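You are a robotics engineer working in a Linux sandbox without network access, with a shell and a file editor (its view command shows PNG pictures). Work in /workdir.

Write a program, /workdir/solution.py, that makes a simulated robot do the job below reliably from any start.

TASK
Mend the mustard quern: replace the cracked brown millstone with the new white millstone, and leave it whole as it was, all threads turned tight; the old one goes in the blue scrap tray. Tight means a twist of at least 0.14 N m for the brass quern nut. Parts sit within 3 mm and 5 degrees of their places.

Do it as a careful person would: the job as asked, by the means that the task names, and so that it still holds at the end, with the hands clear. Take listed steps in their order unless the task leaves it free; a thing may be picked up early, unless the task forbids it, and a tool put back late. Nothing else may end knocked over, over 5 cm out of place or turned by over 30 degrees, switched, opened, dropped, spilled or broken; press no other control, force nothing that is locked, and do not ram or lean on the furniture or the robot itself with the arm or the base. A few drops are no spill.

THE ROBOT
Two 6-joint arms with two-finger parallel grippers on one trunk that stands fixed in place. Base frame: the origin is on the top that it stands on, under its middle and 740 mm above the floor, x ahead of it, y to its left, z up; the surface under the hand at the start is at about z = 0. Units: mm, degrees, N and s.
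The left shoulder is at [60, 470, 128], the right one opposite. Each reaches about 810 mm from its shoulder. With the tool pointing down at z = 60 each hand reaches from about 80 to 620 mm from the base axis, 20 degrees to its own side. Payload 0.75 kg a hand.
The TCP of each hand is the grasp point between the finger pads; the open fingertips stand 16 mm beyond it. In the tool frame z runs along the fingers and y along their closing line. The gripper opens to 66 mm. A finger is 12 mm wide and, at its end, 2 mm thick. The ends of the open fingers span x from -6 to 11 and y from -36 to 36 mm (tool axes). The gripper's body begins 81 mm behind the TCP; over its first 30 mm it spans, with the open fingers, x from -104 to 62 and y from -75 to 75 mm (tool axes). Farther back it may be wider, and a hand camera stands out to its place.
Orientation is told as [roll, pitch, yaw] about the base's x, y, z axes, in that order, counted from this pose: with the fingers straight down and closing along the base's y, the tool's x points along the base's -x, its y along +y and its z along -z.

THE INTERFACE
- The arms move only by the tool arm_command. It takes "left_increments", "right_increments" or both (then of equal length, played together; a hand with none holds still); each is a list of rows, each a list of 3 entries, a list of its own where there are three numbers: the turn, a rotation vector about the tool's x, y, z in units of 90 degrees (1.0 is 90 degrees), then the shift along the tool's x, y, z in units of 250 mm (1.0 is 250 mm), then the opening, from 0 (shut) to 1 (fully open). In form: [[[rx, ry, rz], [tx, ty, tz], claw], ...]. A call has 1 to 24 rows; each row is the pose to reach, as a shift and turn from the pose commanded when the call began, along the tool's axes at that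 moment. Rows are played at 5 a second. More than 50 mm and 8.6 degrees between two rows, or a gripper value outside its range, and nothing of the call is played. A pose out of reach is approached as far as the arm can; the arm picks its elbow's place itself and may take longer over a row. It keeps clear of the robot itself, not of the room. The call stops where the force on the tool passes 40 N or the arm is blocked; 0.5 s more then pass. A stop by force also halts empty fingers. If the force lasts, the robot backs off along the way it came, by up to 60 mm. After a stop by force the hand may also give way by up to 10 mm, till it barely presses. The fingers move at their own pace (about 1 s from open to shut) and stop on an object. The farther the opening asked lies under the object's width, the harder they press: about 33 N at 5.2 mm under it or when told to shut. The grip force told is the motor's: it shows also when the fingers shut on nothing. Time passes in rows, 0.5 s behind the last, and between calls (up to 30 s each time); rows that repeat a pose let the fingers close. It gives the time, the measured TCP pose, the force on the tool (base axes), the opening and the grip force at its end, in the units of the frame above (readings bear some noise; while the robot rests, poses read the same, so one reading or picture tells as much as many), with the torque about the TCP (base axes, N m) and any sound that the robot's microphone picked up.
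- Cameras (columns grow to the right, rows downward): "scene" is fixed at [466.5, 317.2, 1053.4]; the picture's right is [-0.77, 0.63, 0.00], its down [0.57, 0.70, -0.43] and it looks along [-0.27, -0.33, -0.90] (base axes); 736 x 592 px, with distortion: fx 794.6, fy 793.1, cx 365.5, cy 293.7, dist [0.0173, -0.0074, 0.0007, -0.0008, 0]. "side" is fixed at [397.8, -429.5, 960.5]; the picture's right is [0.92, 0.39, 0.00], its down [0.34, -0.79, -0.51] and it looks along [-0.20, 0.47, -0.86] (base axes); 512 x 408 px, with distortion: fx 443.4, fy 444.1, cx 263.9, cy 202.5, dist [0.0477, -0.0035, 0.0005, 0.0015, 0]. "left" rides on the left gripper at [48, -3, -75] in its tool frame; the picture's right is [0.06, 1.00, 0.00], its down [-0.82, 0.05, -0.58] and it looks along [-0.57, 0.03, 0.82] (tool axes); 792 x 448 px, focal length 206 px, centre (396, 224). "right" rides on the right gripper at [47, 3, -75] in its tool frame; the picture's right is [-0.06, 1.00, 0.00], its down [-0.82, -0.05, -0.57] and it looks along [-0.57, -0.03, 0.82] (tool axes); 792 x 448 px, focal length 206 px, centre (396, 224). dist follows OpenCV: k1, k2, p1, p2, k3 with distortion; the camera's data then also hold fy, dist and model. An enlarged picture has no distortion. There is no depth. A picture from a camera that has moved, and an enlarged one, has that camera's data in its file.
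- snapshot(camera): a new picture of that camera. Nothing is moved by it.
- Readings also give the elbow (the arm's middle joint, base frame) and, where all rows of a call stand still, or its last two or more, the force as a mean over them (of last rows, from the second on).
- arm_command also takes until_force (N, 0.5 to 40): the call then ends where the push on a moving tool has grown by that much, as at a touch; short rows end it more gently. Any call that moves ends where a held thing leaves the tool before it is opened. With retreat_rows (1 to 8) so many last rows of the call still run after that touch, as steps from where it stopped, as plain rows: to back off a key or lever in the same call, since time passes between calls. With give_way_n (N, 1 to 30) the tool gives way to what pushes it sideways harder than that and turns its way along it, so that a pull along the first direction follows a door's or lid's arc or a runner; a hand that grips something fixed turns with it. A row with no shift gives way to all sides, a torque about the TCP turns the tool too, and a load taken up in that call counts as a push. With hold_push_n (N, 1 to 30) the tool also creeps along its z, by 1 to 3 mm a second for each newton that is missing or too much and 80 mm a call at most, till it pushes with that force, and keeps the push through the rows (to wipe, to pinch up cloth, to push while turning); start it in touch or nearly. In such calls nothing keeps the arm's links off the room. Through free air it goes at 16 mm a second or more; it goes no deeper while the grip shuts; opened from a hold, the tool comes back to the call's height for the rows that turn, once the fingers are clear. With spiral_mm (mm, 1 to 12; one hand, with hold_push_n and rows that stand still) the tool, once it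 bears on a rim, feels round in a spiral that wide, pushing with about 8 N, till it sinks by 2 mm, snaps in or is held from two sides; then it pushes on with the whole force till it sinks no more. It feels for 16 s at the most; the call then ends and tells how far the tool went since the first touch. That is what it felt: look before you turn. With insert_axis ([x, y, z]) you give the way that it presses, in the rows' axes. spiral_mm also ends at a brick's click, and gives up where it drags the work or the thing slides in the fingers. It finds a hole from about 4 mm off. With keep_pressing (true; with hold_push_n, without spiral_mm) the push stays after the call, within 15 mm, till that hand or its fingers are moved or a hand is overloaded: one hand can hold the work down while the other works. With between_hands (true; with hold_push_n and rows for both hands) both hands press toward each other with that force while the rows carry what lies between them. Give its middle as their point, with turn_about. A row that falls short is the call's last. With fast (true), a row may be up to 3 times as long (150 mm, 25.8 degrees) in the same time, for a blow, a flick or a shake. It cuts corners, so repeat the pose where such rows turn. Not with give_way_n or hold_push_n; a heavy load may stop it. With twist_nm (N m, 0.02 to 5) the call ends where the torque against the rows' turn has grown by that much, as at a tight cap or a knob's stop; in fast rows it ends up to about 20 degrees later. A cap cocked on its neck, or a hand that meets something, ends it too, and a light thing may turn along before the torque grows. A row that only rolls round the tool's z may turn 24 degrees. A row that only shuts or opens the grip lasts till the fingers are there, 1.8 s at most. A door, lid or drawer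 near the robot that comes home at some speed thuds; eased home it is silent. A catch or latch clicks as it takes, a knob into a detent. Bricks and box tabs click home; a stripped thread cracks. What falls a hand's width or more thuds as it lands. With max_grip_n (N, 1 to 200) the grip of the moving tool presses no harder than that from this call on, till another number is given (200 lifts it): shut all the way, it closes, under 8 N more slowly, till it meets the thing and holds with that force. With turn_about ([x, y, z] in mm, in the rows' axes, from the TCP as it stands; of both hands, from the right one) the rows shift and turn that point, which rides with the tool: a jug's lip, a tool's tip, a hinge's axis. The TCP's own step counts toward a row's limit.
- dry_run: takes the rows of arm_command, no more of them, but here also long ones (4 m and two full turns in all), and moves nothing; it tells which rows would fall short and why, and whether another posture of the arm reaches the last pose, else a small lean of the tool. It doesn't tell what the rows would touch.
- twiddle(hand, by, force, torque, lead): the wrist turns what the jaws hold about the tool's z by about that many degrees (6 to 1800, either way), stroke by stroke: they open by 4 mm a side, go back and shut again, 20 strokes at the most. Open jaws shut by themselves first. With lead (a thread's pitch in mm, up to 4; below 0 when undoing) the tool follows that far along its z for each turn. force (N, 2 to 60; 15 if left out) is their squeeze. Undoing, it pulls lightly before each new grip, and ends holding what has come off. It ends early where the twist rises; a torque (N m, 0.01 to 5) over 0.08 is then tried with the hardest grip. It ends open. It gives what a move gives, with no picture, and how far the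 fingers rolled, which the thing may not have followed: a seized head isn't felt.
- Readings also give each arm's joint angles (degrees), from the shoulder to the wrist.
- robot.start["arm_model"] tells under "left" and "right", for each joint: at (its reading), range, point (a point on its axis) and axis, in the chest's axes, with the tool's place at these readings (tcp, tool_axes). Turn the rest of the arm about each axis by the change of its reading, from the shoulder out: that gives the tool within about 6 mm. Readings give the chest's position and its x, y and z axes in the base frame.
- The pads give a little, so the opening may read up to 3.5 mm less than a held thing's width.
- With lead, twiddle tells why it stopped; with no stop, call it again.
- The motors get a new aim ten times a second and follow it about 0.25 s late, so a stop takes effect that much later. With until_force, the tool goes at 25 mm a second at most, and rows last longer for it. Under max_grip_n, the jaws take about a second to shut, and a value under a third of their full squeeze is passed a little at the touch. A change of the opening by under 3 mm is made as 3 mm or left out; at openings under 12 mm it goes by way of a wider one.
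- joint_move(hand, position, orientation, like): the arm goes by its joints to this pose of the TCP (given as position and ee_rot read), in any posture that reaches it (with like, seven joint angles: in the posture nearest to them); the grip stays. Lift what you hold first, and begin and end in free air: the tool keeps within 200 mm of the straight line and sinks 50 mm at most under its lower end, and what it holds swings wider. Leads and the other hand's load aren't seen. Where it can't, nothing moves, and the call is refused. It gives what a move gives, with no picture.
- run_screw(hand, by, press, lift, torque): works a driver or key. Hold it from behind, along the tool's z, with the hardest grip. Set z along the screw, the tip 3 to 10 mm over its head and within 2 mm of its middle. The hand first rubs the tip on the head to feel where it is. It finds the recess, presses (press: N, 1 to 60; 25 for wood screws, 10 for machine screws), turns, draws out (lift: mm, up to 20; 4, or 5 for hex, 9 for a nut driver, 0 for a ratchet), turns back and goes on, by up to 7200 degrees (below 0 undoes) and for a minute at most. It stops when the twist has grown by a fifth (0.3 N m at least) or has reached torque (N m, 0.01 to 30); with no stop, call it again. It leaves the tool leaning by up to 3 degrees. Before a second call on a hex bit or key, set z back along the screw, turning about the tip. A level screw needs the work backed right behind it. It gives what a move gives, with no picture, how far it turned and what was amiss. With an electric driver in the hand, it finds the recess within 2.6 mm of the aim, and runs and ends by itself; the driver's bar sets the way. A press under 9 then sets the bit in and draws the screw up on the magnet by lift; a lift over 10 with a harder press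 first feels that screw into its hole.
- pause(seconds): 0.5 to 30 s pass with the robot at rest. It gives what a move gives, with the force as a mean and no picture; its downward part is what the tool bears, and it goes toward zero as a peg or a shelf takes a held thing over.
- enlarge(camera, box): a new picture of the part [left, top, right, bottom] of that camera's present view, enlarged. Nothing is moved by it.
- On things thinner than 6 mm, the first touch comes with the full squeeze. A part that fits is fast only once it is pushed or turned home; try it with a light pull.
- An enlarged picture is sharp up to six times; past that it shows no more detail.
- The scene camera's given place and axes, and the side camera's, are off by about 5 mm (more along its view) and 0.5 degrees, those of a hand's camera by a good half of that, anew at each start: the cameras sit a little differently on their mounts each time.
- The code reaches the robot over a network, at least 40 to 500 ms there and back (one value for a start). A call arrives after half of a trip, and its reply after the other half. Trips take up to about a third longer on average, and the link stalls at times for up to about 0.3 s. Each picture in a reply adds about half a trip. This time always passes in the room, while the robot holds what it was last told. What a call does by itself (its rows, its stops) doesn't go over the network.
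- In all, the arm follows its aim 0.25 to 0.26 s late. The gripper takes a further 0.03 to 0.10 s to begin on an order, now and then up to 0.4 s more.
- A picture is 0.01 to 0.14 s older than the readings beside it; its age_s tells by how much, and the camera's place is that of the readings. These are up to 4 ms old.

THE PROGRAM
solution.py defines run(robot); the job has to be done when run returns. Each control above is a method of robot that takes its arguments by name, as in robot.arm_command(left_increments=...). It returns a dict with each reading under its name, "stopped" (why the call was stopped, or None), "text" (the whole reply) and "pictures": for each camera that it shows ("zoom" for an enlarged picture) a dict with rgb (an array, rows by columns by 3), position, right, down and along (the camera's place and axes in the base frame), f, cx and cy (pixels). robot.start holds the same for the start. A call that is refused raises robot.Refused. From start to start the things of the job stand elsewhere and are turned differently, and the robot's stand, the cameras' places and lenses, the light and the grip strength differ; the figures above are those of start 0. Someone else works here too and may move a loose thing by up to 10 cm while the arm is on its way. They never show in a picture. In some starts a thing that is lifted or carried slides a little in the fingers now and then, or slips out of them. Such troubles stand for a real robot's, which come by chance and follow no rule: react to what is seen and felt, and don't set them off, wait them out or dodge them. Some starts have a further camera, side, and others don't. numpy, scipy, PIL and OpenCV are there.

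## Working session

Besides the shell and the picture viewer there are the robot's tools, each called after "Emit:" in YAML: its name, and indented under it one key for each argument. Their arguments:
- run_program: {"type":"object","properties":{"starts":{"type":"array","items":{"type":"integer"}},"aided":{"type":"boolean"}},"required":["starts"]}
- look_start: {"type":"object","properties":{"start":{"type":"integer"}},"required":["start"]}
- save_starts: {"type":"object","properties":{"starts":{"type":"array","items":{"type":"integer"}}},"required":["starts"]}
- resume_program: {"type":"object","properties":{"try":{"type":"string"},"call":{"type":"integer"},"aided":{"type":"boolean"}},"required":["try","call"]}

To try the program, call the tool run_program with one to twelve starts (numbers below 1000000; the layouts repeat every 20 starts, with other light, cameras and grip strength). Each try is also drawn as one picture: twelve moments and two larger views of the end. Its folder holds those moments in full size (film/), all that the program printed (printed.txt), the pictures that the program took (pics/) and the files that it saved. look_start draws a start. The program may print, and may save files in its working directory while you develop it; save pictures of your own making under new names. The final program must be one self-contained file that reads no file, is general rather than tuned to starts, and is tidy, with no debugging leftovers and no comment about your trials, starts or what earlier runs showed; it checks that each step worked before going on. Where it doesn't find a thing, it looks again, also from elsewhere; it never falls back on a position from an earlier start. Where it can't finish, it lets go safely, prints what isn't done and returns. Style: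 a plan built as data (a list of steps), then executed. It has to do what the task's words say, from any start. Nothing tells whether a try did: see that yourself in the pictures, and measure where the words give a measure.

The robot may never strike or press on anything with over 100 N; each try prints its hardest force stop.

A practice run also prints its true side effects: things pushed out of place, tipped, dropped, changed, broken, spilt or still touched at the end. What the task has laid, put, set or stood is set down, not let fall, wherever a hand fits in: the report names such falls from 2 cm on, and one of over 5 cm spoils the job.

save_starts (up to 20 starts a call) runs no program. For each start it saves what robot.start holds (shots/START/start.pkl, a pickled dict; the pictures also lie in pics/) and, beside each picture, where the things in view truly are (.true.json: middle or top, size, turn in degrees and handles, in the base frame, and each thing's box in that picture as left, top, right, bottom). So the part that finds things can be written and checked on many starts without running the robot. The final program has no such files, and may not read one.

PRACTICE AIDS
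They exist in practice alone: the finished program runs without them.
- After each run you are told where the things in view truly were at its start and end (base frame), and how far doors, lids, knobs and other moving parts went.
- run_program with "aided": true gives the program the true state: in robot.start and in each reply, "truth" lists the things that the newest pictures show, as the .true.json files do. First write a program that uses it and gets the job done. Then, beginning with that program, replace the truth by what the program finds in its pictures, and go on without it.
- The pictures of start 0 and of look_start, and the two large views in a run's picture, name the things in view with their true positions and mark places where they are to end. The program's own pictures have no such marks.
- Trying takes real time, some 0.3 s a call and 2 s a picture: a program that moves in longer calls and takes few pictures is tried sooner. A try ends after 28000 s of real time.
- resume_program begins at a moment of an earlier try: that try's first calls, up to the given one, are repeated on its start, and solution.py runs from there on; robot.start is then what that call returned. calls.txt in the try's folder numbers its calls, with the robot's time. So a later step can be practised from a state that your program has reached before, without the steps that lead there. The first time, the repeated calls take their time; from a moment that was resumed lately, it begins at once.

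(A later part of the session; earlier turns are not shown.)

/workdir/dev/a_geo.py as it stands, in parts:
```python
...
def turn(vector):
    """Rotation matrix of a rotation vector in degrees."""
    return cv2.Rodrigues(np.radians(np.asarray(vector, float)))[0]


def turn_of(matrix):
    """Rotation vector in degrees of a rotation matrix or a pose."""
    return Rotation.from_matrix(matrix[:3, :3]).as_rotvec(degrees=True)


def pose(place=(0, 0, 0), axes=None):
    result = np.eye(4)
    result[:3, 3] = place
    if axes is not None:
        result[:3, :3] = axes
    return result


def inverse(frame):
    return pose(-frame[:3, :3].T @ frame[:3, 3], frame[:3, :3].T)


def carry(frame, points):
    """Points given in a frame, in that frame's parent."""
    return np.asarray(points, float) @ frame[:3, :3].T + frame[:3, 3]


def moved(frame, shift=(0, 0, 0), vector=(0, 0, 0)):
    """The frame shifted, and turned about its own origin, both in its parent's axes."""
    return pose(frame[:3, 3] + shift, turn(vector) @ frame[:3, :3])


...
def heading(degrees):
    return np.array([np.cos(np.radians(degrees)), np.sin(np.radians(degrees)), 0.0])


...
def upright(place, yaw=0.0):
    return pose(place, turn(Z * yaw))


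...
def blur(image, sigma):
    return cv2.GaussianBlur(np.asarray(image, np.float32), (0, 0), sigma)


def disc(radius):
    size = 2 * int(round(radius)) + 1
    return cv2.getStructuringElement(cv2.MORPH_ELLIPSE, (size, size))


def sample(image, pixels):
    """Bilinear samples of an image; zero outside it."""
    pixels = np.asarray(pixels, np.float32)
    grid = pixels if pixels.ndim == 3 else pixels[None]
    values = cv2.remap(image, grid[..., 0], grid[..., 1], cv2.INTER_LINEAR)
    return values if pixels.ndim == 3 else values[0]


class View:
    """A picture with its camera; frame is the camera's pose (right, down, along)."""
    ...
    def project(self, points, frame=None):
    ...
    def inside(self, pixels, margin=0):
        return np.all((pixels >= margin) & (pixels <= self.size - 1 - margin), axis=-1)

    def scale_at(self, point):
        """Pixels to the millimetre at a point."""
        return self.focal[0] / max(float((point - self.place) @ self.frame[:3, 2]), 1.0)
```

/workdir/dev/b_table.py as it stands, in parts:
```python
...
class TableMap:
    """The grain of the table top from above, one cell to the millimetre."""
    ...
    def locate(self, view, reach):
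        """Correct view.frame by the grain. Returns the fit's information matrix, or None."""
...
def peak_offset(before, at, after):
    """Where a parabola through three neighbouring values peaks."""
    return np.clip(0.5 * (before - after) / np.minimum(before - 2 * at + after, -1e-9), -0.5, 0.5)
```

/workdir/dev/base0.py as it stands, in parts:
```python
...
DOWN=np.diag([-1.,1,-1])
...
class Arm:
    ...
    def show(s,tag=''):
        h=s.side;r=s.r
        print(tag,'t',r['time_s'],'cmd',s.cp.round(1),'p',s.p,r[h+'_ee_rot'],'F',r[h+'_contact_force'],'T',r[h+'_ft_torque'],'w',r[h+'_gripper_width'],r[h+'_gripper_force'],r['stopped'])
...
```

```bash
cd /workdir && cat > dev/c_shapes.py <<'E'


# ---------------------------------------------------------------- shapes and their outlines

def unit(vectors):
    return vectors / np.maximum(norm(vectors, axis=-1, keepdims=True), 1e-9)


def circle(radius, height, middle=(0.0, 0.0), spacing=2.5):
    """Points and tangents of a level circle."""
    angles = np.linspace(0, 2 * np.pi, max(12, int(2 * np.pi * radius / spacing)), endpoint=False)
    out = np.stack([np.cos(angles), np.sin(angles), 0 * angles], 1)
    return out * radius + [*middle, height], np.cross(Z, out)


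def line(start, end, spacing=2.5):
    start, end = np.asarray(start, float), np.asarray(end, float)
    count = max(2, int(norm(end - start) / spacing))
    shares = (np.arange(count)[:, None] + 0.5) / count
    return start + shares * (end - start), np.tile(unit(end - start), (count, 1))


def rod_flanks(start, end, radius, eye, spacing=2.5):
    """The two outlines of a round rod as seen from the eye."""
    start, end = np.asarray(start, float), np.asarray(end, float)
    axis = unit(end - start)
    toward = eye - start - axis * ((eye - start) @ axis)
    if norm(toward) < 1.5 * radius:
        return []
    share = radius / norm(toward)
    front, side = unit(toward) * share, np.cross(axis, unit(toward)) * np.sqrt(1 - share ** 2)
    return [line(start + radius * (front + s * side), end + radius * (front + s * side), spacing) for s in (-1, 1)]


class Turned:
    """A solid of revolution about z, standing on z = 0.

    section: its outline as (radius, height); rims: the circles that show as edges;
    walls: (radius, from, to) of the cylinders whose flanks show.
    """

    CELL = 0.25

    def __init__(self, section, rims, walls, spacing=2.5):
        self.section = np.array(section, float)
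        self.rims, self.walls, self.spacing = rims, walls, spacing
        self.radius, self.height = self.section.max(0)
        grid = np.zeros((np.array([self.height, self.radius]) / self.CELL).astype(int) + 9, np.uint8)
        cv2.fillPoly(grid, [np.round(self.section / self.CELL + [0, 4]).astype(np.int32)], 1)
        self.solid = cv2.erode(grid, disc(2)) > 0

    def contains(self, points):
        column = np.minimum(norm(points[..., :2], axis=-1) / self.CELL + 0.5, self.solid.shape[1] - 1)
        row = np.clip(points[..., 2] / self.CELL + 4.5, 0, self.solid.shape[0] - 1)
        return self.solid[row.astype(int), column.astype(int)]

    def outlines(self, eye):
        curves = [circle(radius, height, spacing=self.spacing) for radius, height in self.rims]
        for radius, low, high in self.walls:
            curves += rod_flanks(Z * low, Z * high, radius, eye, self.spacing)
        return curves


class Stone(Turned):
    """A millstone: a disc with a black hub and six feed holes."""

    def __init__(self):
        super().__init__([(5, 0), (50, 0), (50, 26), (14, 26), (14, 42), (5, 42)],
                         [(50, 0), (50, 26), (14, 26), (14, 42), (5, 42)], [(50, 0, 26), (14, 26, 42)])

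    def outlines(self, eye):
        return super().outlines(eye) + [circle(4, 26, 21 * heading(a)[:2]) for a in range(0, 360, 60)]


class Wheel(Turned):
    """The hand wheel: hub, rim, three spokes and a knob that lies on +x."""

    RIM, TUBE, LEVEL, KNOB, TOP = 51.0, 4.0, 31.0, 6.0, 64.0

    def __init__(self):
        super().__init__([(4.5, 0), (14, 0), (14, 36), (4.5, 36)], [(14, 36), (4.5, 36)], [(14, 0, 36)])
        self.radius, self.height = self.RIM + self.KNOB, self.TOP

    def contains(self, points):
        rim = np.hypot(norm(points[..., :2], axis=-1) - self.RIM, points[..., 2] - self.LEVEL) < self.TUBE - 0.5
        knob = ((np.hypot(points[..., 0] - self.RIM, points[..., 1]) < self.KNOB - 0.5)
                & (points[..., 2] > self.LEVEL) & (points[..., 2] < self.TOP - 0.5))
        return super().contains(points) | rim | knob

    def outlines(self, eye):
        middles, along = circle(self.RIM, self.LEVEL)
        across = unit(np.cross(along, eye - middles))
        curves = [(middles + s * self.TUBE * across, along) for s in (-1, 1)]
        for angle in (0, 120, 240):
            curves += rod_flanks(heading(angle) * 16 + Z * self.LEVEL, heading(angle) * 46 + Z * self.LEVEL, 2.5, eye)
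        curves += rod_flanks([self.RIM, 0, 37], [self.RIM, 0, self.TOP - 2], self.KNOB, eye)
        return curves + super().outlines(eye)


STONE, WHEEL = Stone(), Wheel()
COVER = Turned([(52, 0), (54.5, 0), (54.5, 43), (53.5, 45), (20.5, 45), (20.5, 59), (36, 74), (33.5, 76),
                (17.5, 60), (17.5, 42), (52, 42)],
               [(54.5, 0), (54, 44), (20.5, 45), (36, 74), (33.5, 76), (17.5, 60)], [(54.5, 0, 43)])
NUT = Turned([(4, 0), (14, 0), (14, 14), (4, 14)], [(13.8, 0), (13.8, 14), (4.5, 14)], [(13.8, 0, 14)], 1.0)
BASE = Turned([(0, 0), (80, 0), (80, 6), (68, 6), (66, 35), (50, 35), (50, 48), (4, 48), (4, 136), (0, 136)],
              [(80, 6), (66, 35), (50, 48), (3.5, 136)], [(4, 48, 134)], 2.0)


def hidden(points, eye, shape, frame):
    """Which points the shape at that frame hides from the eye."""
    back = inverse(frame)
    points, eye = carry(back, points), carry(back, eye)
    steps = np.concatenate([np.arange(1.0, 12, 1.0), np.arange(12, 170, 2.0)])
    return shape.contains(points[:, None] + unit(eye - points)[:, None] * steps[:, None]).any(1)


class EdgeProbe:
    """The edge strength of one picture along the normals of a shape's outlines."""

    STEP = 0.5

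    def __init__(self, view, shape, frame, others, reach):
        curves = shape.outlines(carry(inverse(frame), view.place))
        points = carry(frame, np.vstack([c[0] for c in curves]))
        tangents = np.vstack([c[1] for c in curves]) @ frame[:3, :3].T
        pixels = view.project(points)
        keep = view.inside(pixels, 4) & (sample(view.clear, pixels) > 0.99)
        for other, where in [(shape, frame), *others]:
            keep[keep] = ~hidden(points[keep], view.place, other, where)
        self.count = int(keep.sum())
        if not self.count:
            return
        points, pixels = points[keep], pixels[keep]
        self.group = np.concatenate([np.full(len(c[0]), i) for i, c in enumerate(curves)])[keep]  # DEV
        self.points, self.pixels = points, pixels  # DEV
        along = unit(view.project(points + 0.1 * tangents[keep]) - pixels)
        normals = np.stack([-along[:, 1], along[:, 0]], 1)
        self.normals = normals  # DEV
        slopes = np.stack([((view.project(points + 0.1 * axis) - pixels) * normals).sum(1) * 10
                           for axis in (X, Y, Z)], 1)
        self.jacobian = np.hstack([slopes, np.radians(np.cross(points - frame[:3, 3], slopes))])
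        self.scale = view.scale_at(points.mean(0))
        span = int((reach * self.scale + 3) / self.STEP)
        self.offsets = np.arange(-span, span + 1) * self.STEP
        spots = pixels[:, None] + normals[:, None] * self.offsets[:, None]
        soft = blur(np.sqrt(view.rgb + 12), 0.8)
        rise = sum(sample(soft, spots + (normals + s * along)[:, None]) - sample(soft, spots - (normals - s * along)[:, None])
                   for s in (-1.5, 0, 1.5)) / 3
        strength = np.sqrt((rise ** 2).sum(-1) + 2 * ((rise - rise.mean(-1, keepdims=True)) ** 2).sum(-1))
        strength *= view.inside(spots, 3) & (sample(view.clear, spots) > 0.99)
        before, at, after = strength[:, :-2], strength[:, 1:-1], strength[:, 2:]
        self.peaks = self.offsets[1:-1] + self.STEP * peak_offset(before, at, after)
        self.worth = np.where((at > before) & (at >= after) & (at > 0.35), at / (at + 1.5), 0.0)

    def support(self, changes, width):
        """How much edge lies under the outlines for each of several small changes of the pose."""
        table = cv2.dilate(self.worth.astype(np.float32), np.ones((1, 2 * int(width * self.scale) + 1)))
        table = cv2.GaussianBlur(table, (0, 1), max(1.0, width * self.scale))
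        columns = np.round((changes @ self.jacobian.T - self.offsets[1]) / self.STEP).astype(int)
        return table[np.arange(self.count), np.clip(columns, 0, table.shape[1] - 1)].sum(1)

    def pulls(self, change, width):
        """For each outline point: the offset of the edge it belongs to, and a weight."""
        sigma = max(width * self.scale, 0.8)
        expected = self.jacobian @ change
        weights = self.worth ** 2 * np.exp(-0.5 * ((self.peaks - expected[:, None]) / sigma) ** 2)
        best = weights.argmax(1)
        rows = np.arange(self.count)
        near = (np.abs(self.peaks[rows, best] - expected) < 1.5 * sigma) & (self.worth[rows, best] > 0)
        return self.peaks[rows, best], weights[rows, best] / (0.3 + (0.25 * self.scale) ** 2), near


def fit_outline(shape, frame, views, freedom, others=(), reach=4.0):
    """Move a shape till its outlines lie on the pictures' edges.

    freedom: how far each of x, y, z and the turns about them may be off (mm, degrees).
    Returns the frame and the share of its visible outline that lies on an edge.
    """
    freedom, start, share = np.maximum(np.array(freedom, float), 1e-3), frame, 0.0
    for attempt, widths in enumerate(((1.2, 0.9, 0.7), (0.9, 0.7, 0.5, 0.5), (0.5, 0.4, 0.4))):
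        probes = [EdgeProbe(view, shape, frame, others, reach + 2 if attempt == 0 else 2.5) for view in views]
        probes = [probe for probe in probes if probe.count >= 15]
        if not probes:
            return start, 0.0
        so_far, change = np.concatenate(gap(start, frame)), np.zeros(6)
        if attempt == 0:
            trials = np.random.default_rng(0).uniform(-1, 1, (3000, 6)) * np.minimum(freedom, reach)
            trials[0] = 0
            change = trials[np.argmax(sum(probe.support(trials, 0.8) for probe in probes))]
        for width in np.repeat(widths, 3):
            normal, right, hits = np.diag(freedom ** -2), -so_far / freedom ** 2, []
            for probe in probes:
                offsets, weights, near = probe.pulls(change, width)
                normal = normal + probe.jacobian.T @ (probe.jacobian * weights[:, None])
                right = right + probe.jacobian.T @ (offsets * weights)
                hits.append(near)
            change = np.linalg.solve(normal, right)
        frame, share = moved(frame, change[:3], change[3:]), float(np.concatenate(hits).mean())
    return frame, share
E
cat > dev/viz.py <<'E'
def draw(view,things,mag=1,crop=None):
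    im=np.ascontiguousarray((255*(np.clip(view.rgb,0,255)/255)**.8).astype(np.uint8)[...,::-1])
    im=cv2.resize(im,None,fx=mag,fy=mag,interpolation=cv2.INTER_CUBIC);allp=[]
    for i,(sh,fr) in enumerate(things):
        p=EdgeProbe(view,sh,fr,[t for j,t in enumerate(things) if j!=i],2)
        if p.count:
            allp.append(p.pixels)
            for x in p.pixels: cv2.circle(im,tuple(((x+.5)*mag*16-8).astype(int)),16,[(255,255,0),(255,0,255),(0,255,0),(0,0,255)][i%4],-1,cv2.LINE_AA,4)
    if crop and allp:
        a=np.vstack(allp);c=((a.min(0)+a.max(0))/2*mag).astype(int)
        im=np.pad(im,((crop,crop),(crop,crop),(0,0)))[c[1]+crop//2:c[1]+crop//2+crop,c[0]+crop//2:c[0]+crop//2+crop]
    return im
def grid(ims,cols):
    ims=list(ims)
    h=max(i.shape[0] for i in ims);w=max(i.shape[1] for i in ims)
    ims=[np.pad(i,((0,h-i.shape[0]),(0,w-i.shape[1]),(0,0))) for i in ims]
    while len(ims)%cols: ims.append(ims[0]*0)
    return np.vstack([np.hstack(ims[i:i+cols]) for i in range(0,len(ims),cols)])
def refine_dims(shape,data):
    """data: list of (view,frame,others): per outline group solve radial and axial change"""
    G={}
    for v,fr,oth in data:
        p=EdgeProbe(v,shape,fr,oth,3)
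        if not p.count: continue
        off,w,near=p.pulls(np.zeros(6),1.2)
        rad=unit((p.points-fr[:3,3])-np.outer((p.points-fr[:3,3])@fr[:3,2],fr[:3,2]))
        J=np.c_[(p.jacobian[:,:3]*rad).sum(1),p.jacobian[:,:3]@fr[:3,2]]
        for g in set(p.group): k=p.group==g;G.setdefault(g,[]).append(np.c_[J[k],off[k],w[k],near[k]])
    for g in sorted(G):
        A=np.vstack(G[g]);w=np.sqrt(A[:,3]);x=np.linalg.solve((A[:,:2]*w[:,None]).T@(A[:,:2]*w[:,None])+np.eye(2)*.3,(A[:,:2]*w[:,None]).T@(A[:,2]*w))
        print('   ',g,len(A),'dr,dz',x.round(1),'near %.2f w %.2f'%(A[:,4].mean(),A[:,3].mean()))
np.set_printoptions(precision=2,suppress=True,linewidth=200)
E
cat > /tmp/t6.py <<'E'
import pickle,time,os
for f in ('a_geo','b_table','c_shapes','viz'): exec(open(f'dev/{f}.py').read())
if not os.path.exists('/tmp/v.pkl'):
  out={}
  for s in (0,26):
    st,tiles,log=pickle.load(open(f'runs/004_start{s}/log.pkl','rb'))
    M=TableMap()
    for t in tiles[1:]: M.add(View(t))
    vs=[View(log[i][1]) for i in (1,2,3,4,5,6,7,8,9,16,19)]
    for v in vs: M.locate(v,60)
    z=View(log[20][1]);z.frame=vs[-1].frame;vs.append(z)
    if s==0:
        L=pickle.load(open('runs/003_start0/log.pkl','rb'))
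        for i in (4,5):
            v=View(L[i][1]);v.frame=moved(v.frame,[21,-7,0],[-5.3,-2,0]);M.locate(v,60);vs.append(v)
    out[s]=[(dict(rgb=v.rgb.astype(np.uint8),position=v.place,right=v.frame[:3,0],down=v.frame[:3,1],along=v.frame[:3,2],f=v.focal[0],cx=v.centre[0]+.5,cy=v.centre[1]+.5)) for v in vs]
  pickle.dump(out,open('/tmp/v.pkl','wb'))
out=pickle.load(open('/tmp/v.pkl','rb'))
vs=[View(p) for p in out[0]]
for v in vs: v.clear=cv2.erode((blur(v.rgb.max(-1),2)>35).astype(np.float32),disc(2))
q=np.array([190.3,-73.1,0]);t=time.time()
W,sh=fit_outline(WHEEL,upright(q+90*Z,90),vs,[3,3,.01,.01,.01,4],[(NUT,upright(q+126*Z))]);print(W[:3,3],turn_of(W),sh,time.time()-t)
N,sh=fit_outline(NUT,upright(q+126*Z),vs,[3,3,.01,.01,.01,0],[(WHEEL,W)]);print(N[:3,3],sh)
C,sh=fit_outline(COVER,upright(q+35*Z),vs,[3,3,.01,.01,.01,0],[(WHEEL,W),(NUT,N)]);print(C[:3,3],sh)
B=upright(N[:3,3]*[1,1,0])
th=[(WHEEL,W),(NUT,N),(COVER,C),(BASE,B)]
for i,(s,f) in enumerate(th): print(i);refine_dims(s,[(v,f,th[:i]+th[i+1:]) for v in vs])
S,sh=fit_outline(STONE,upright([156,-283,0],156),vs[:10],[6,6,.01,0,0,10],reach=8);print(S[:3,3],turn_of(S),sh)
refine_dims(STONE,[(v,S,[]) for v in vs[:10]])
cv2.imwrite('/tmp/m.png',grid([draw(vs[1],th,3,640),draw(vs[13],th,3,640),draw(vs[12],th,3,640),draw(vs[11],th,1,640),draw(vs[7],[(STONE,S)],3,640),draw(vs[6],th,3,640)],3))
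E
python3 /tmp/t6.py
```

```text
[189.7  -72.66  90.  ] [-0.    0.01 90.39] 0.6211734693877551 0.37148022651672363
[191.04 -73.39 125.99] 0.874180083482409
[191.61 -71.76  35.  ] 0.6157670454545454
0
    0 1092 dr,dz [-0.2  0.3] near 0.96 w 0.93
    1 1088 dr,dz [-0.6 -0.1] near 0.71 w 0.66
    2 53 dr,dz [-2.9  1.9] near 0.98 w 0.76
    3 81 dr,dz [6.  2.4] near 0.68 w 0.34
    4 93 dr,dz [0.5 0.3] near 1.00 w 0.76
    5 95 dr,dz [-5.1  0.3] near 0.99 w 0.92
    6 110 dr,dz [3.  0.8] near 1.00 w 0.94
    7 100 dr,dz [3.1 0.3] near 1.00 w 0.92
    8 47 dr,dz [-1.7 -0. ] near 0.87 w 0.95
    9 65 dr,dz [ 0. -0.] near 0.35 w 0.26
    10 106 dr,dz [-0.2  0. ] near 0.96 w 0.79
    11 1 dr,dz [ 0.4 -0. ] near 1.00 w 1.32
    12 61 dr,dz [0.1 0. ] near 0.87 w 0.59
    13 82 dr,dz [0.1 0. ] near 0.90 w 0.77
1
    0 352 dr,dz [-0.4 -0.1] near 1.00 w 0.80
    1 805 dr,dz [ 0.  -0.4] near 1.00 w 1.17
    2 269 dr,dz [-0.2 -0.5] near 1.00 w 1.15
    3 114 dr,dz [-0.2  0. ] near 0.99 w 1.26
    4 137 dr,dz [-0.2  0. ] near 1.00 w 1.24
2
    0 229 dr,dz [ 0.6 -0.2] near 1.00 w 0.85
    1 895 dr,dz [0.1 0.4] near 0.84 w 0.78
    2 30 dr,dz [-0.2  0.1] near 0.73 w 0.65
    3 759 dr,dz [-0.2  0.3] near 0.77 w 0.49
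    4 703 dr,dz [-0.4  0.2] near 0.83 w 0.73
    5 80 dr,dz [-0.5 -0.4] near 0.85 w 0.61
    6 54 dr,dz [0.8 0. ] near 1.00 w 0.89
    7 63 dr,dz [0.2 0. ] near 1.00 w 1.42
3
    0 1316 dr,dz [-0.2  1.3] near 0.89 w 0.80
    1 857 dr,dz [-0.1 -0.3] near 0.80 w 0.53
    3 87 dr,dz [-0.2 -0.1] near 1.00 w 1.34
    4 6 dr,dz [0.5 0. ] near 1.00 w 1.11
    5 6 dr,dz [0.4 0. ] near 1.00 w 1.05
[ 157.4  -282.05   -0.01] [ -0.   0. 156.] 0.9228529839883551
    0 293 dr,dz [-0.4 -0.3] near 0.84 w 0.80
    1 537 dr,dz [-0.  -0.4] near 1.00 w 1.67
    2 55 dr,dz [-0.5 -0.6] near 1.00 w 1.80
    3 112 dr,dz [-0.2 -0.9] near 0.98 w 1.32
    5 36 dr,dz [-0.2  0. ] near 0.89 w 1.46
    6 43 dr,dz [-0.3 -0. ] near 0.91 w 1.66
    7 22 dr,dz [-0.3  0. ] near 1.00 w 1.84
    8 21 dr,dz [-0.2  0. ] near 1.00 w 1.65
    9 45 dr,dz [-0.3 -0. ] near 1.00 w 1.58
    10 41 dr,dz [-0.4  0.2] near 1.00 w 1.68
    11 25 dr,dz [-0.2  0. ] near 1.00 w 1.73
    12 60 dr,dz [-0.3  0.1] near 1.00 w 1.59
    13 48 dr,dz [-0.3 -0.2] near 1.00 w 1.57
    14 48 dr,dz [-0.5 -0.4] near 1.00 w 1.54
```

View /tmp/m.png

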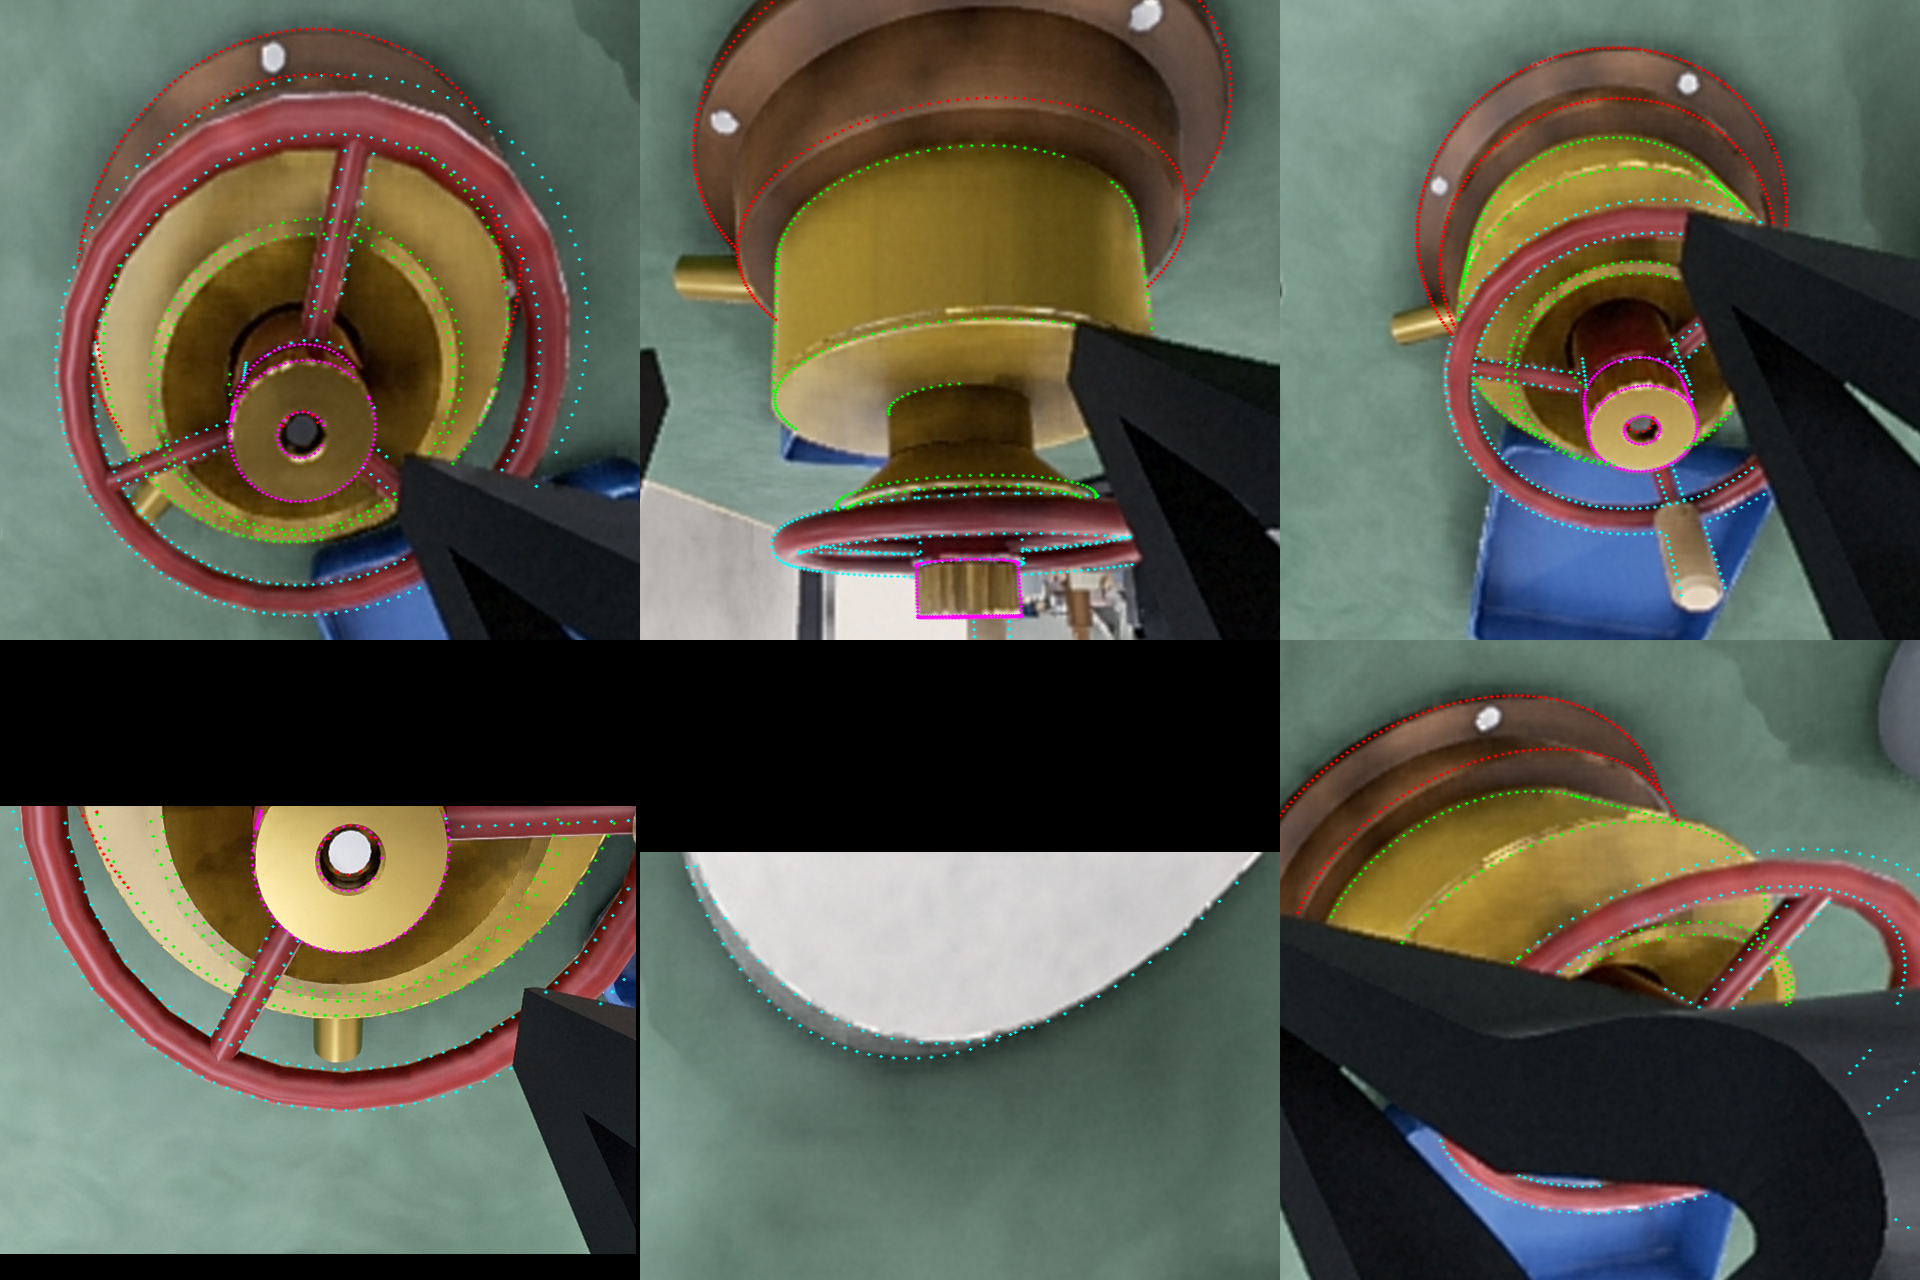

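```bash
cd /workdir
cat > dev/d_kin.py <<'E'


# ---------------------------------------------------------------- kinematics and calibration

JOINTS = [0, 1, 3, 4, 5, 6]


class Chain:
    """The nominal kinematics of one arm, from the robot's own arm model."""

    def __init__(self, start, side):
        model = start["arm_model"][side]
        chest = np.array(start["chest position"], float)
        self.at = np.array(model["at"], float)[JOINTS]
        self.limits = np.array(model["range"], float)[JOINTS]
        self.points = np.array(model["point"], float)[JOINTS] + chest
        self.axes = unit(np.array(model["axis"], float)[JOINTS])
        self.tool = pose(model["tcp"] + chest, Rotation.from_matrix(np.array(model["tool_axes"]).T).as_matrix())
        self.shoulder = self.points[1]

    def solve(self, angles):
        """The tool's pose, and each joint's point and axis."""
        frame, points, axes = np.eye(4), [], []
        for point, axis, change in zip(self.points, self.axes, angles - self.at):
            points.append(carry(frame, point))
            axes.append(frame[:3, :3] @ axis)
            rotation = turn(axis * change)
            frame = frame @ pose(point - rotation @ point, rotation)
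        return frame @ self.tool, np.array(points), np.array(axes)

    def jacobian(self, angles):
        tool, points, axes = self.solve(angles)
        return tool, np.vstack([np.radians(np.cross(axes, tool[:3, 3] - points)).T, axes.T])

    def invert(self, goal, angles):
        """Joint angles near the given ones that reach the goal, or None."""
        angles = np.array(angles, float)
        for _ in range(40):
            tool, jacobian = self.jacobian(angles)
            error = np.concatenate(gap(tool, goal))
            if norm(error) < 0.01:
                return angles
            step = np.linalg.solve(jacobian.T @ jacobian + 1e-4 * np.eye(6), jacobian.T @ error)
            angles += step * min(1.0, 15 / np.abs(step).max())
        return None

    def allows(self, angles):
        return (angles is not None and bool(np.all(np.abs(angles - self.limits.mean(1)) < np.ptp(self.limits, axis=1) / 2 - 4))
                and angles[2] > 22 and angles[4] > 12)
E
cat > /tmp/t7.py <<'E'
import pickle,re
for f in ('a_geo','b_table','c_shapes','d_kin','viz'): exec(open(f'dev/{f}.py').read())
for s,h in ((0,'right'),(2,'left'),(26,'left')):
    st=pickle.load(open(f'runs/004_start{s}/log.pkl','rb'))[0];c=Chain(st,h)
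    prev=None;D=[]
    for l in open(f'runs/004_start{s}/log.txt'):
        B=[np.array(re.findall(r'-?\d+\.?\d*',x),float) for x in re.findall(r'\[([^\]]*)\]',l)]
        B=[b for b in B if len(b)][-4:]
        q=B[3][JOINTS];J=c.jacobian(q)[1];e=-np.linalg.solve(J,np.r_[B[0],B[1]])
        if prev is not None: D.append((q-prev,e,l[:2]))
        prev=q
    for j in range(6):
        print(s,j,'big+',np.array([e[j] for d,e,l in D if d[j]>1.5]),'big-',np.array([e[j] for d,e,l in D if d[j]<-1.5]),'small range',np.array([f([e[j] for d,e,l in D if l[0]=='s']) for f in (min,max)]))
E
python3 /tmp/t7.py | sed 's/  */ /g'
```

```text
0 0 big+ [ 0.09 0.3 0.05 -0.02] big- [-0.02 -0.57 -0.42 -0.28 -0.18] small range [-0.53 0.1 ]
0 1 big+ [-0.19 0.66 0.65 0.26 0.59 0.54] big- [-1.51 -0.5 -0.96 -0.25 -0.58] small range [-1.52 0.13]
0 2 big+ [0.76 0.9 0.25 0.25 0.7 0.52 0.4 ] big- [ 0.11 -0.64 -0.61 -0.42 -0.89 -1.43] small range [-0.23 1.05]
0 3 big+ [0.05 0.16] big- [-0.16 -0.31 -0.12] small range [0.45 0.56]
0 4 big+ [-0.19 0.02 0.18 0.18 0.46 0.84] big- [-0.53 -0.77 -0.24 -0.22 -0.4 -0.34] small range [-0.99 -0.19]
0 5 big+ [-0.12 -0.11 -0.08 0.04 0.38 0.16 0.3 ] big- [-0.27 -0.56 -0.19 -0.49 -0.59 -0.27 -0.38] small range [-0.46 0.17]
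2 0 big+ [ 0.2 0.23 -0.15 -0.04] big- [ 0.03 -0.18 -0.12 -0.15 -0.2 ] small range [-0.45 -0.06]
2 1 big+ [0.23 0.68 0.49 0.67 0.82 0.36] big- [-1.21 -0.46 -0.35 -0.47] small range [-1.1 0.33]
2 2 big+ [0.48 0.57 0.2 0.15 0.15 0.36 0.6 ] big- [-0.32 -0.57 -0.35 -0.72 -0.79 -0.48] small range [-0.72 0.77]
2 3 big+ [0.42 0.02 0.38] big- [ 0.21 -0.6 -0.43 0.01] small range [0.44 0.56]
2 4 big+ [ 0.34 0.27 -0.03 0.46 0.12 0.18] big- [-0.54 -0.49 -0.18 -0.27 -0.42 -0.45] small range [-0.6 0.33]
2 5 big+ [ 0.15 -0.02 0.33 0.35 0.32 -0.25 0.39] big- [-0.47 -0.4 -0.27 0.01 -0.52 -0.16 -0.35] small range [-0.57 -0.09]
26 0 big+ [-0.47 -2.16 -1.3 -2.06 -0.86] big- [ 0.21 -2.56 -2.05 -1.08 -2.78] small range [-0.87 -0.47]
26 1 big+ [1.96 1.64 4.71 3.9 2.67 1.27] big- [-0.49 1.01 2.66 2.8 3.53] small range [-0.71 0.97]
26 2 big+ [ 0.63 -1.05 -1.91 -1.46 -3.19 -3.25 -1.11] big- [-3.48 -3.72 -4.8 -4.19 -3.17 -2.42] small range [-1.95 -0.69]
26 3 big+ [-0.31 -0.1 1.67] big- [ 0.92 0.14 -0.74 0.89] small range [1.29 1.38]
26 4 big+ [2.51 0.45 2.3 1.64 1.63 1.86] big- [-0.58 0.77 1.13 1.13 0.8 1.23] small range [1.09 1.78]
26 5 big+ [ 0.23 -5.83 -5.12 -5.67 -4.68 -5.31 -3.88] big- [-0.32 -0.3 -3.61 -5.64 -5.39 -4.14 -6.71] small range [-4.25 -3.75]
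```

```bash
cd /workdir && python3 - <<'E'
import pickle
st,tiles,log=pickle.load(open('runs/004_start26/log.pkl','rb'))
for i,(r,p) in enumerate(log):
    for k in r:
        if 'reach' in k: print(i,r['left_position'],r['left_ee_rot'],r['left_joint angles'],r[k])
print([r['left_ee_rot'] for r,p in log[:6]])
for s in range(20):
    d=pickle.load(open(f'shots/{s}/start.pkl','rb'));print(d['left_ee_rot'],d['right_ee_rot'],end=' | ')
E
```

```text
5 [162.0, 31.9, 199.0] [1.1, 24.1, -65.9] [75.6, 39.5, 0.0, 39.0, 3.6, 125.5, 10.9] row 15 (row 15: joint 5 at its end (1 is at the shoulder); short by 3.0 mm and 3.0 degrees)
[[0.3, -0.4, 0.0], [1.4, -0.2, -0.1], [1.0, 0.5, -39.9], [0.6, 0.9, -69.9], [0.8, -0.8, 29.6], [1.1, 24.1, -65.9]]
[0.1, 0.8, -0.1] [-0.4, 0.6, 0.2] | [0.9, 0.5, -0.3] [-0.6, 0.5, 0.1] | [0.5, 0.7, -0.2] [-0.8, 0.4, 0.1] | [0.7, 0.5, -0.3] [-0.8, 0.5, 0.2] | [0.1, 0.8, -0.2] [-0.4, 0.6, 0.1] | [0.8, 0.4, -0.2] [-0.6, 0.6, 0.3] | [0.7, 0.5, -0.2] [-0.1, 0.6, 0.2] | [0.6, 0.5, -0.2] [0.0, 0.7, 0.2] | [0.8, 0.6, -0.3] [-0.7, 0.4, 0.2] | [0.8, 0.4, -0.3] [-0.6, 0.6, 0.2] | [0.8, 0.4, -0.3] [-0.8, 0.5, 0.2] | [0.0, 0.8, 0.0] [-0.7, 0.5, 0.2] | [0.7, 0.5, -0.2] [-0.8, 0.5, 0.3] | [0.5, 0.6, -0.1] [-0.9, 0.4, 0.2] | [0.2, 0.7, -0.2] [-0.4, 0.5, -0.2] | [-0.1, 0.6, 0.0] [-0.6, 0.5, 0.2] | [0.9, 0.4, -0.3] [-0.6, 0.5, 0.2] | [-0.1, 0.8, 0.0] [-0.7, 0.5, 0.2] | [-0.1, 0.6, 0.0] [-0.6, 0.5, 0.2] | [0.8, 0.4, -0.3] [-0.8, 0.5, 0.2] | 
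```

```bash
cd /workdir && cat > /tmp/t8.py <<'E'
import pickle
for f in ('a_geo','b_table','c_shapes','d_kin','viz'): exec(open(f'dev/{f}.py').read())
st,tiles,log=pickle.load(open(f'runs/004_start0/log.pkl','rb'))
def tool(r,h): return pose(r[h+'_position'],Rotation.from_euler('xyz',r[h+'_ee_rot'],degrees=True).as_matrix()@DOWN)
def V(i):
    v=View(log[i][1]);v.frame=inverse(tool(log[i][0],'right'))@v.frame;return v
a,b=V(19),V(24)
for nm,po,pc,s in (('KL',(163,237),(33,387),-1),('KR',(640,212),(755,349),1)):
    r=least_squares(lambda x:np.r_[a.project(x+Y*33*s)-po,(b.project(x)-pc)/4],[10,20*s,-30]);print(nm,r.x,r.fun)
class Fingers:
    def __init__(s,w,par): s.w=w;s.par=par
    def contains(s,p): return np.zeros(p.shape[:-1],bool)
    def outlines(s,eye):
        c=[]
        xa,xb,xf,kx,ky=s.par
        for g in (-1,1):
            y=g*s.w/2
            c+=[line([xa,y,16],[xb,y,16],.7),line([xb,y,16],[xf,y,-50],2),line([xa,y+2*g,16],[kx,y+g*ky,-30],2)]
        return c
r=least_squares(lambda x:np.r_[a.project(x+Y*33)-(640,212),(b.project(x)-(755,349))/4],[10,20,-30]).x
sh=(16+30)/(16-r[2]);par=[9.5,-.5,-12,9.5+(r[0]-9.5)*sh,2+(r[1]-2)*sh];print(par)
F=[];ims=[]
for s in range(20):
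    st=pickle.load(open(f'shots/{s}/start.pkl','rb'))
    for h in ('left','right'):
        v=View(st['pictures'][h]);v.frame=inverse(tool(st,h))@v.frame
        f,q=fit_outline(Fingers(66,par),pose(),[v],[3,3,3,.3,.3,.3],reach=5)
        F.append(np.r_[f[:3,3],turn_of(f),q])
        if s<2: ims.append(draw(v,[(Fingers(66,par),f)],2)[280:])
F=np.array(F);print(F[:8]);print(F[0::2].mean(0),F[1::2].mean(0),F.std(0),F.min(0))
cv2.imwrite('/tmp/m.png',cv2.resize(grid(ims[:2],1),None,fx=.75,fy=.75,interpolation=cv2.INTER_AREA))
E
python3 /tmp/t8.py
```

```text
KL [ 22.43 -18.84 -38.5 ] [-0.1  -2.53  0.09  2.45]
KR [ 21.59  20.97 -36.82] [-0.11 -1.92  0.11  1.96]
[9.5, -0.5, -12, np.float64(20.026860929984156), np.float64(18.5219442583779)]
[[ 1.7  -3.47  2.37  0.37  0.12 -0.06  1.  ]
 [-0.05  0.64 -0.92  0.19 -0.04  0.02  1.  ]
 [-1.67  0.9  -1.16 -0.28  0.05 -0.29  1.  ]
 [ 1.22  1.   -1.25  0.31  0.01 -0.22  0.98]
 [-1.12 -1.93 -0.41  0.08 -0.14 -0.08  1.  ]
 [ 0.02 -1.44  2.94  0.32  0.05  0.23  0.98]
 [-1.25 -0.09 -1.37  0.   -0.26 -0.19  1.  ]
 [-0.75 -0.63  1.61  0.4  -0.22  0.12  0.97]]
[-0.18 -0.8  -1.51 -0.11 -0.02 -0.04  0.99] [-1.31  0.36 -0.41  0.27 -0.09 -0.    0.99] [2.   1.6  2.77 0.31 0.19 0.22 0.02] [-3.89 -3.47 -9.76 -0.58 -0.4  -0.98  0.89]
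```

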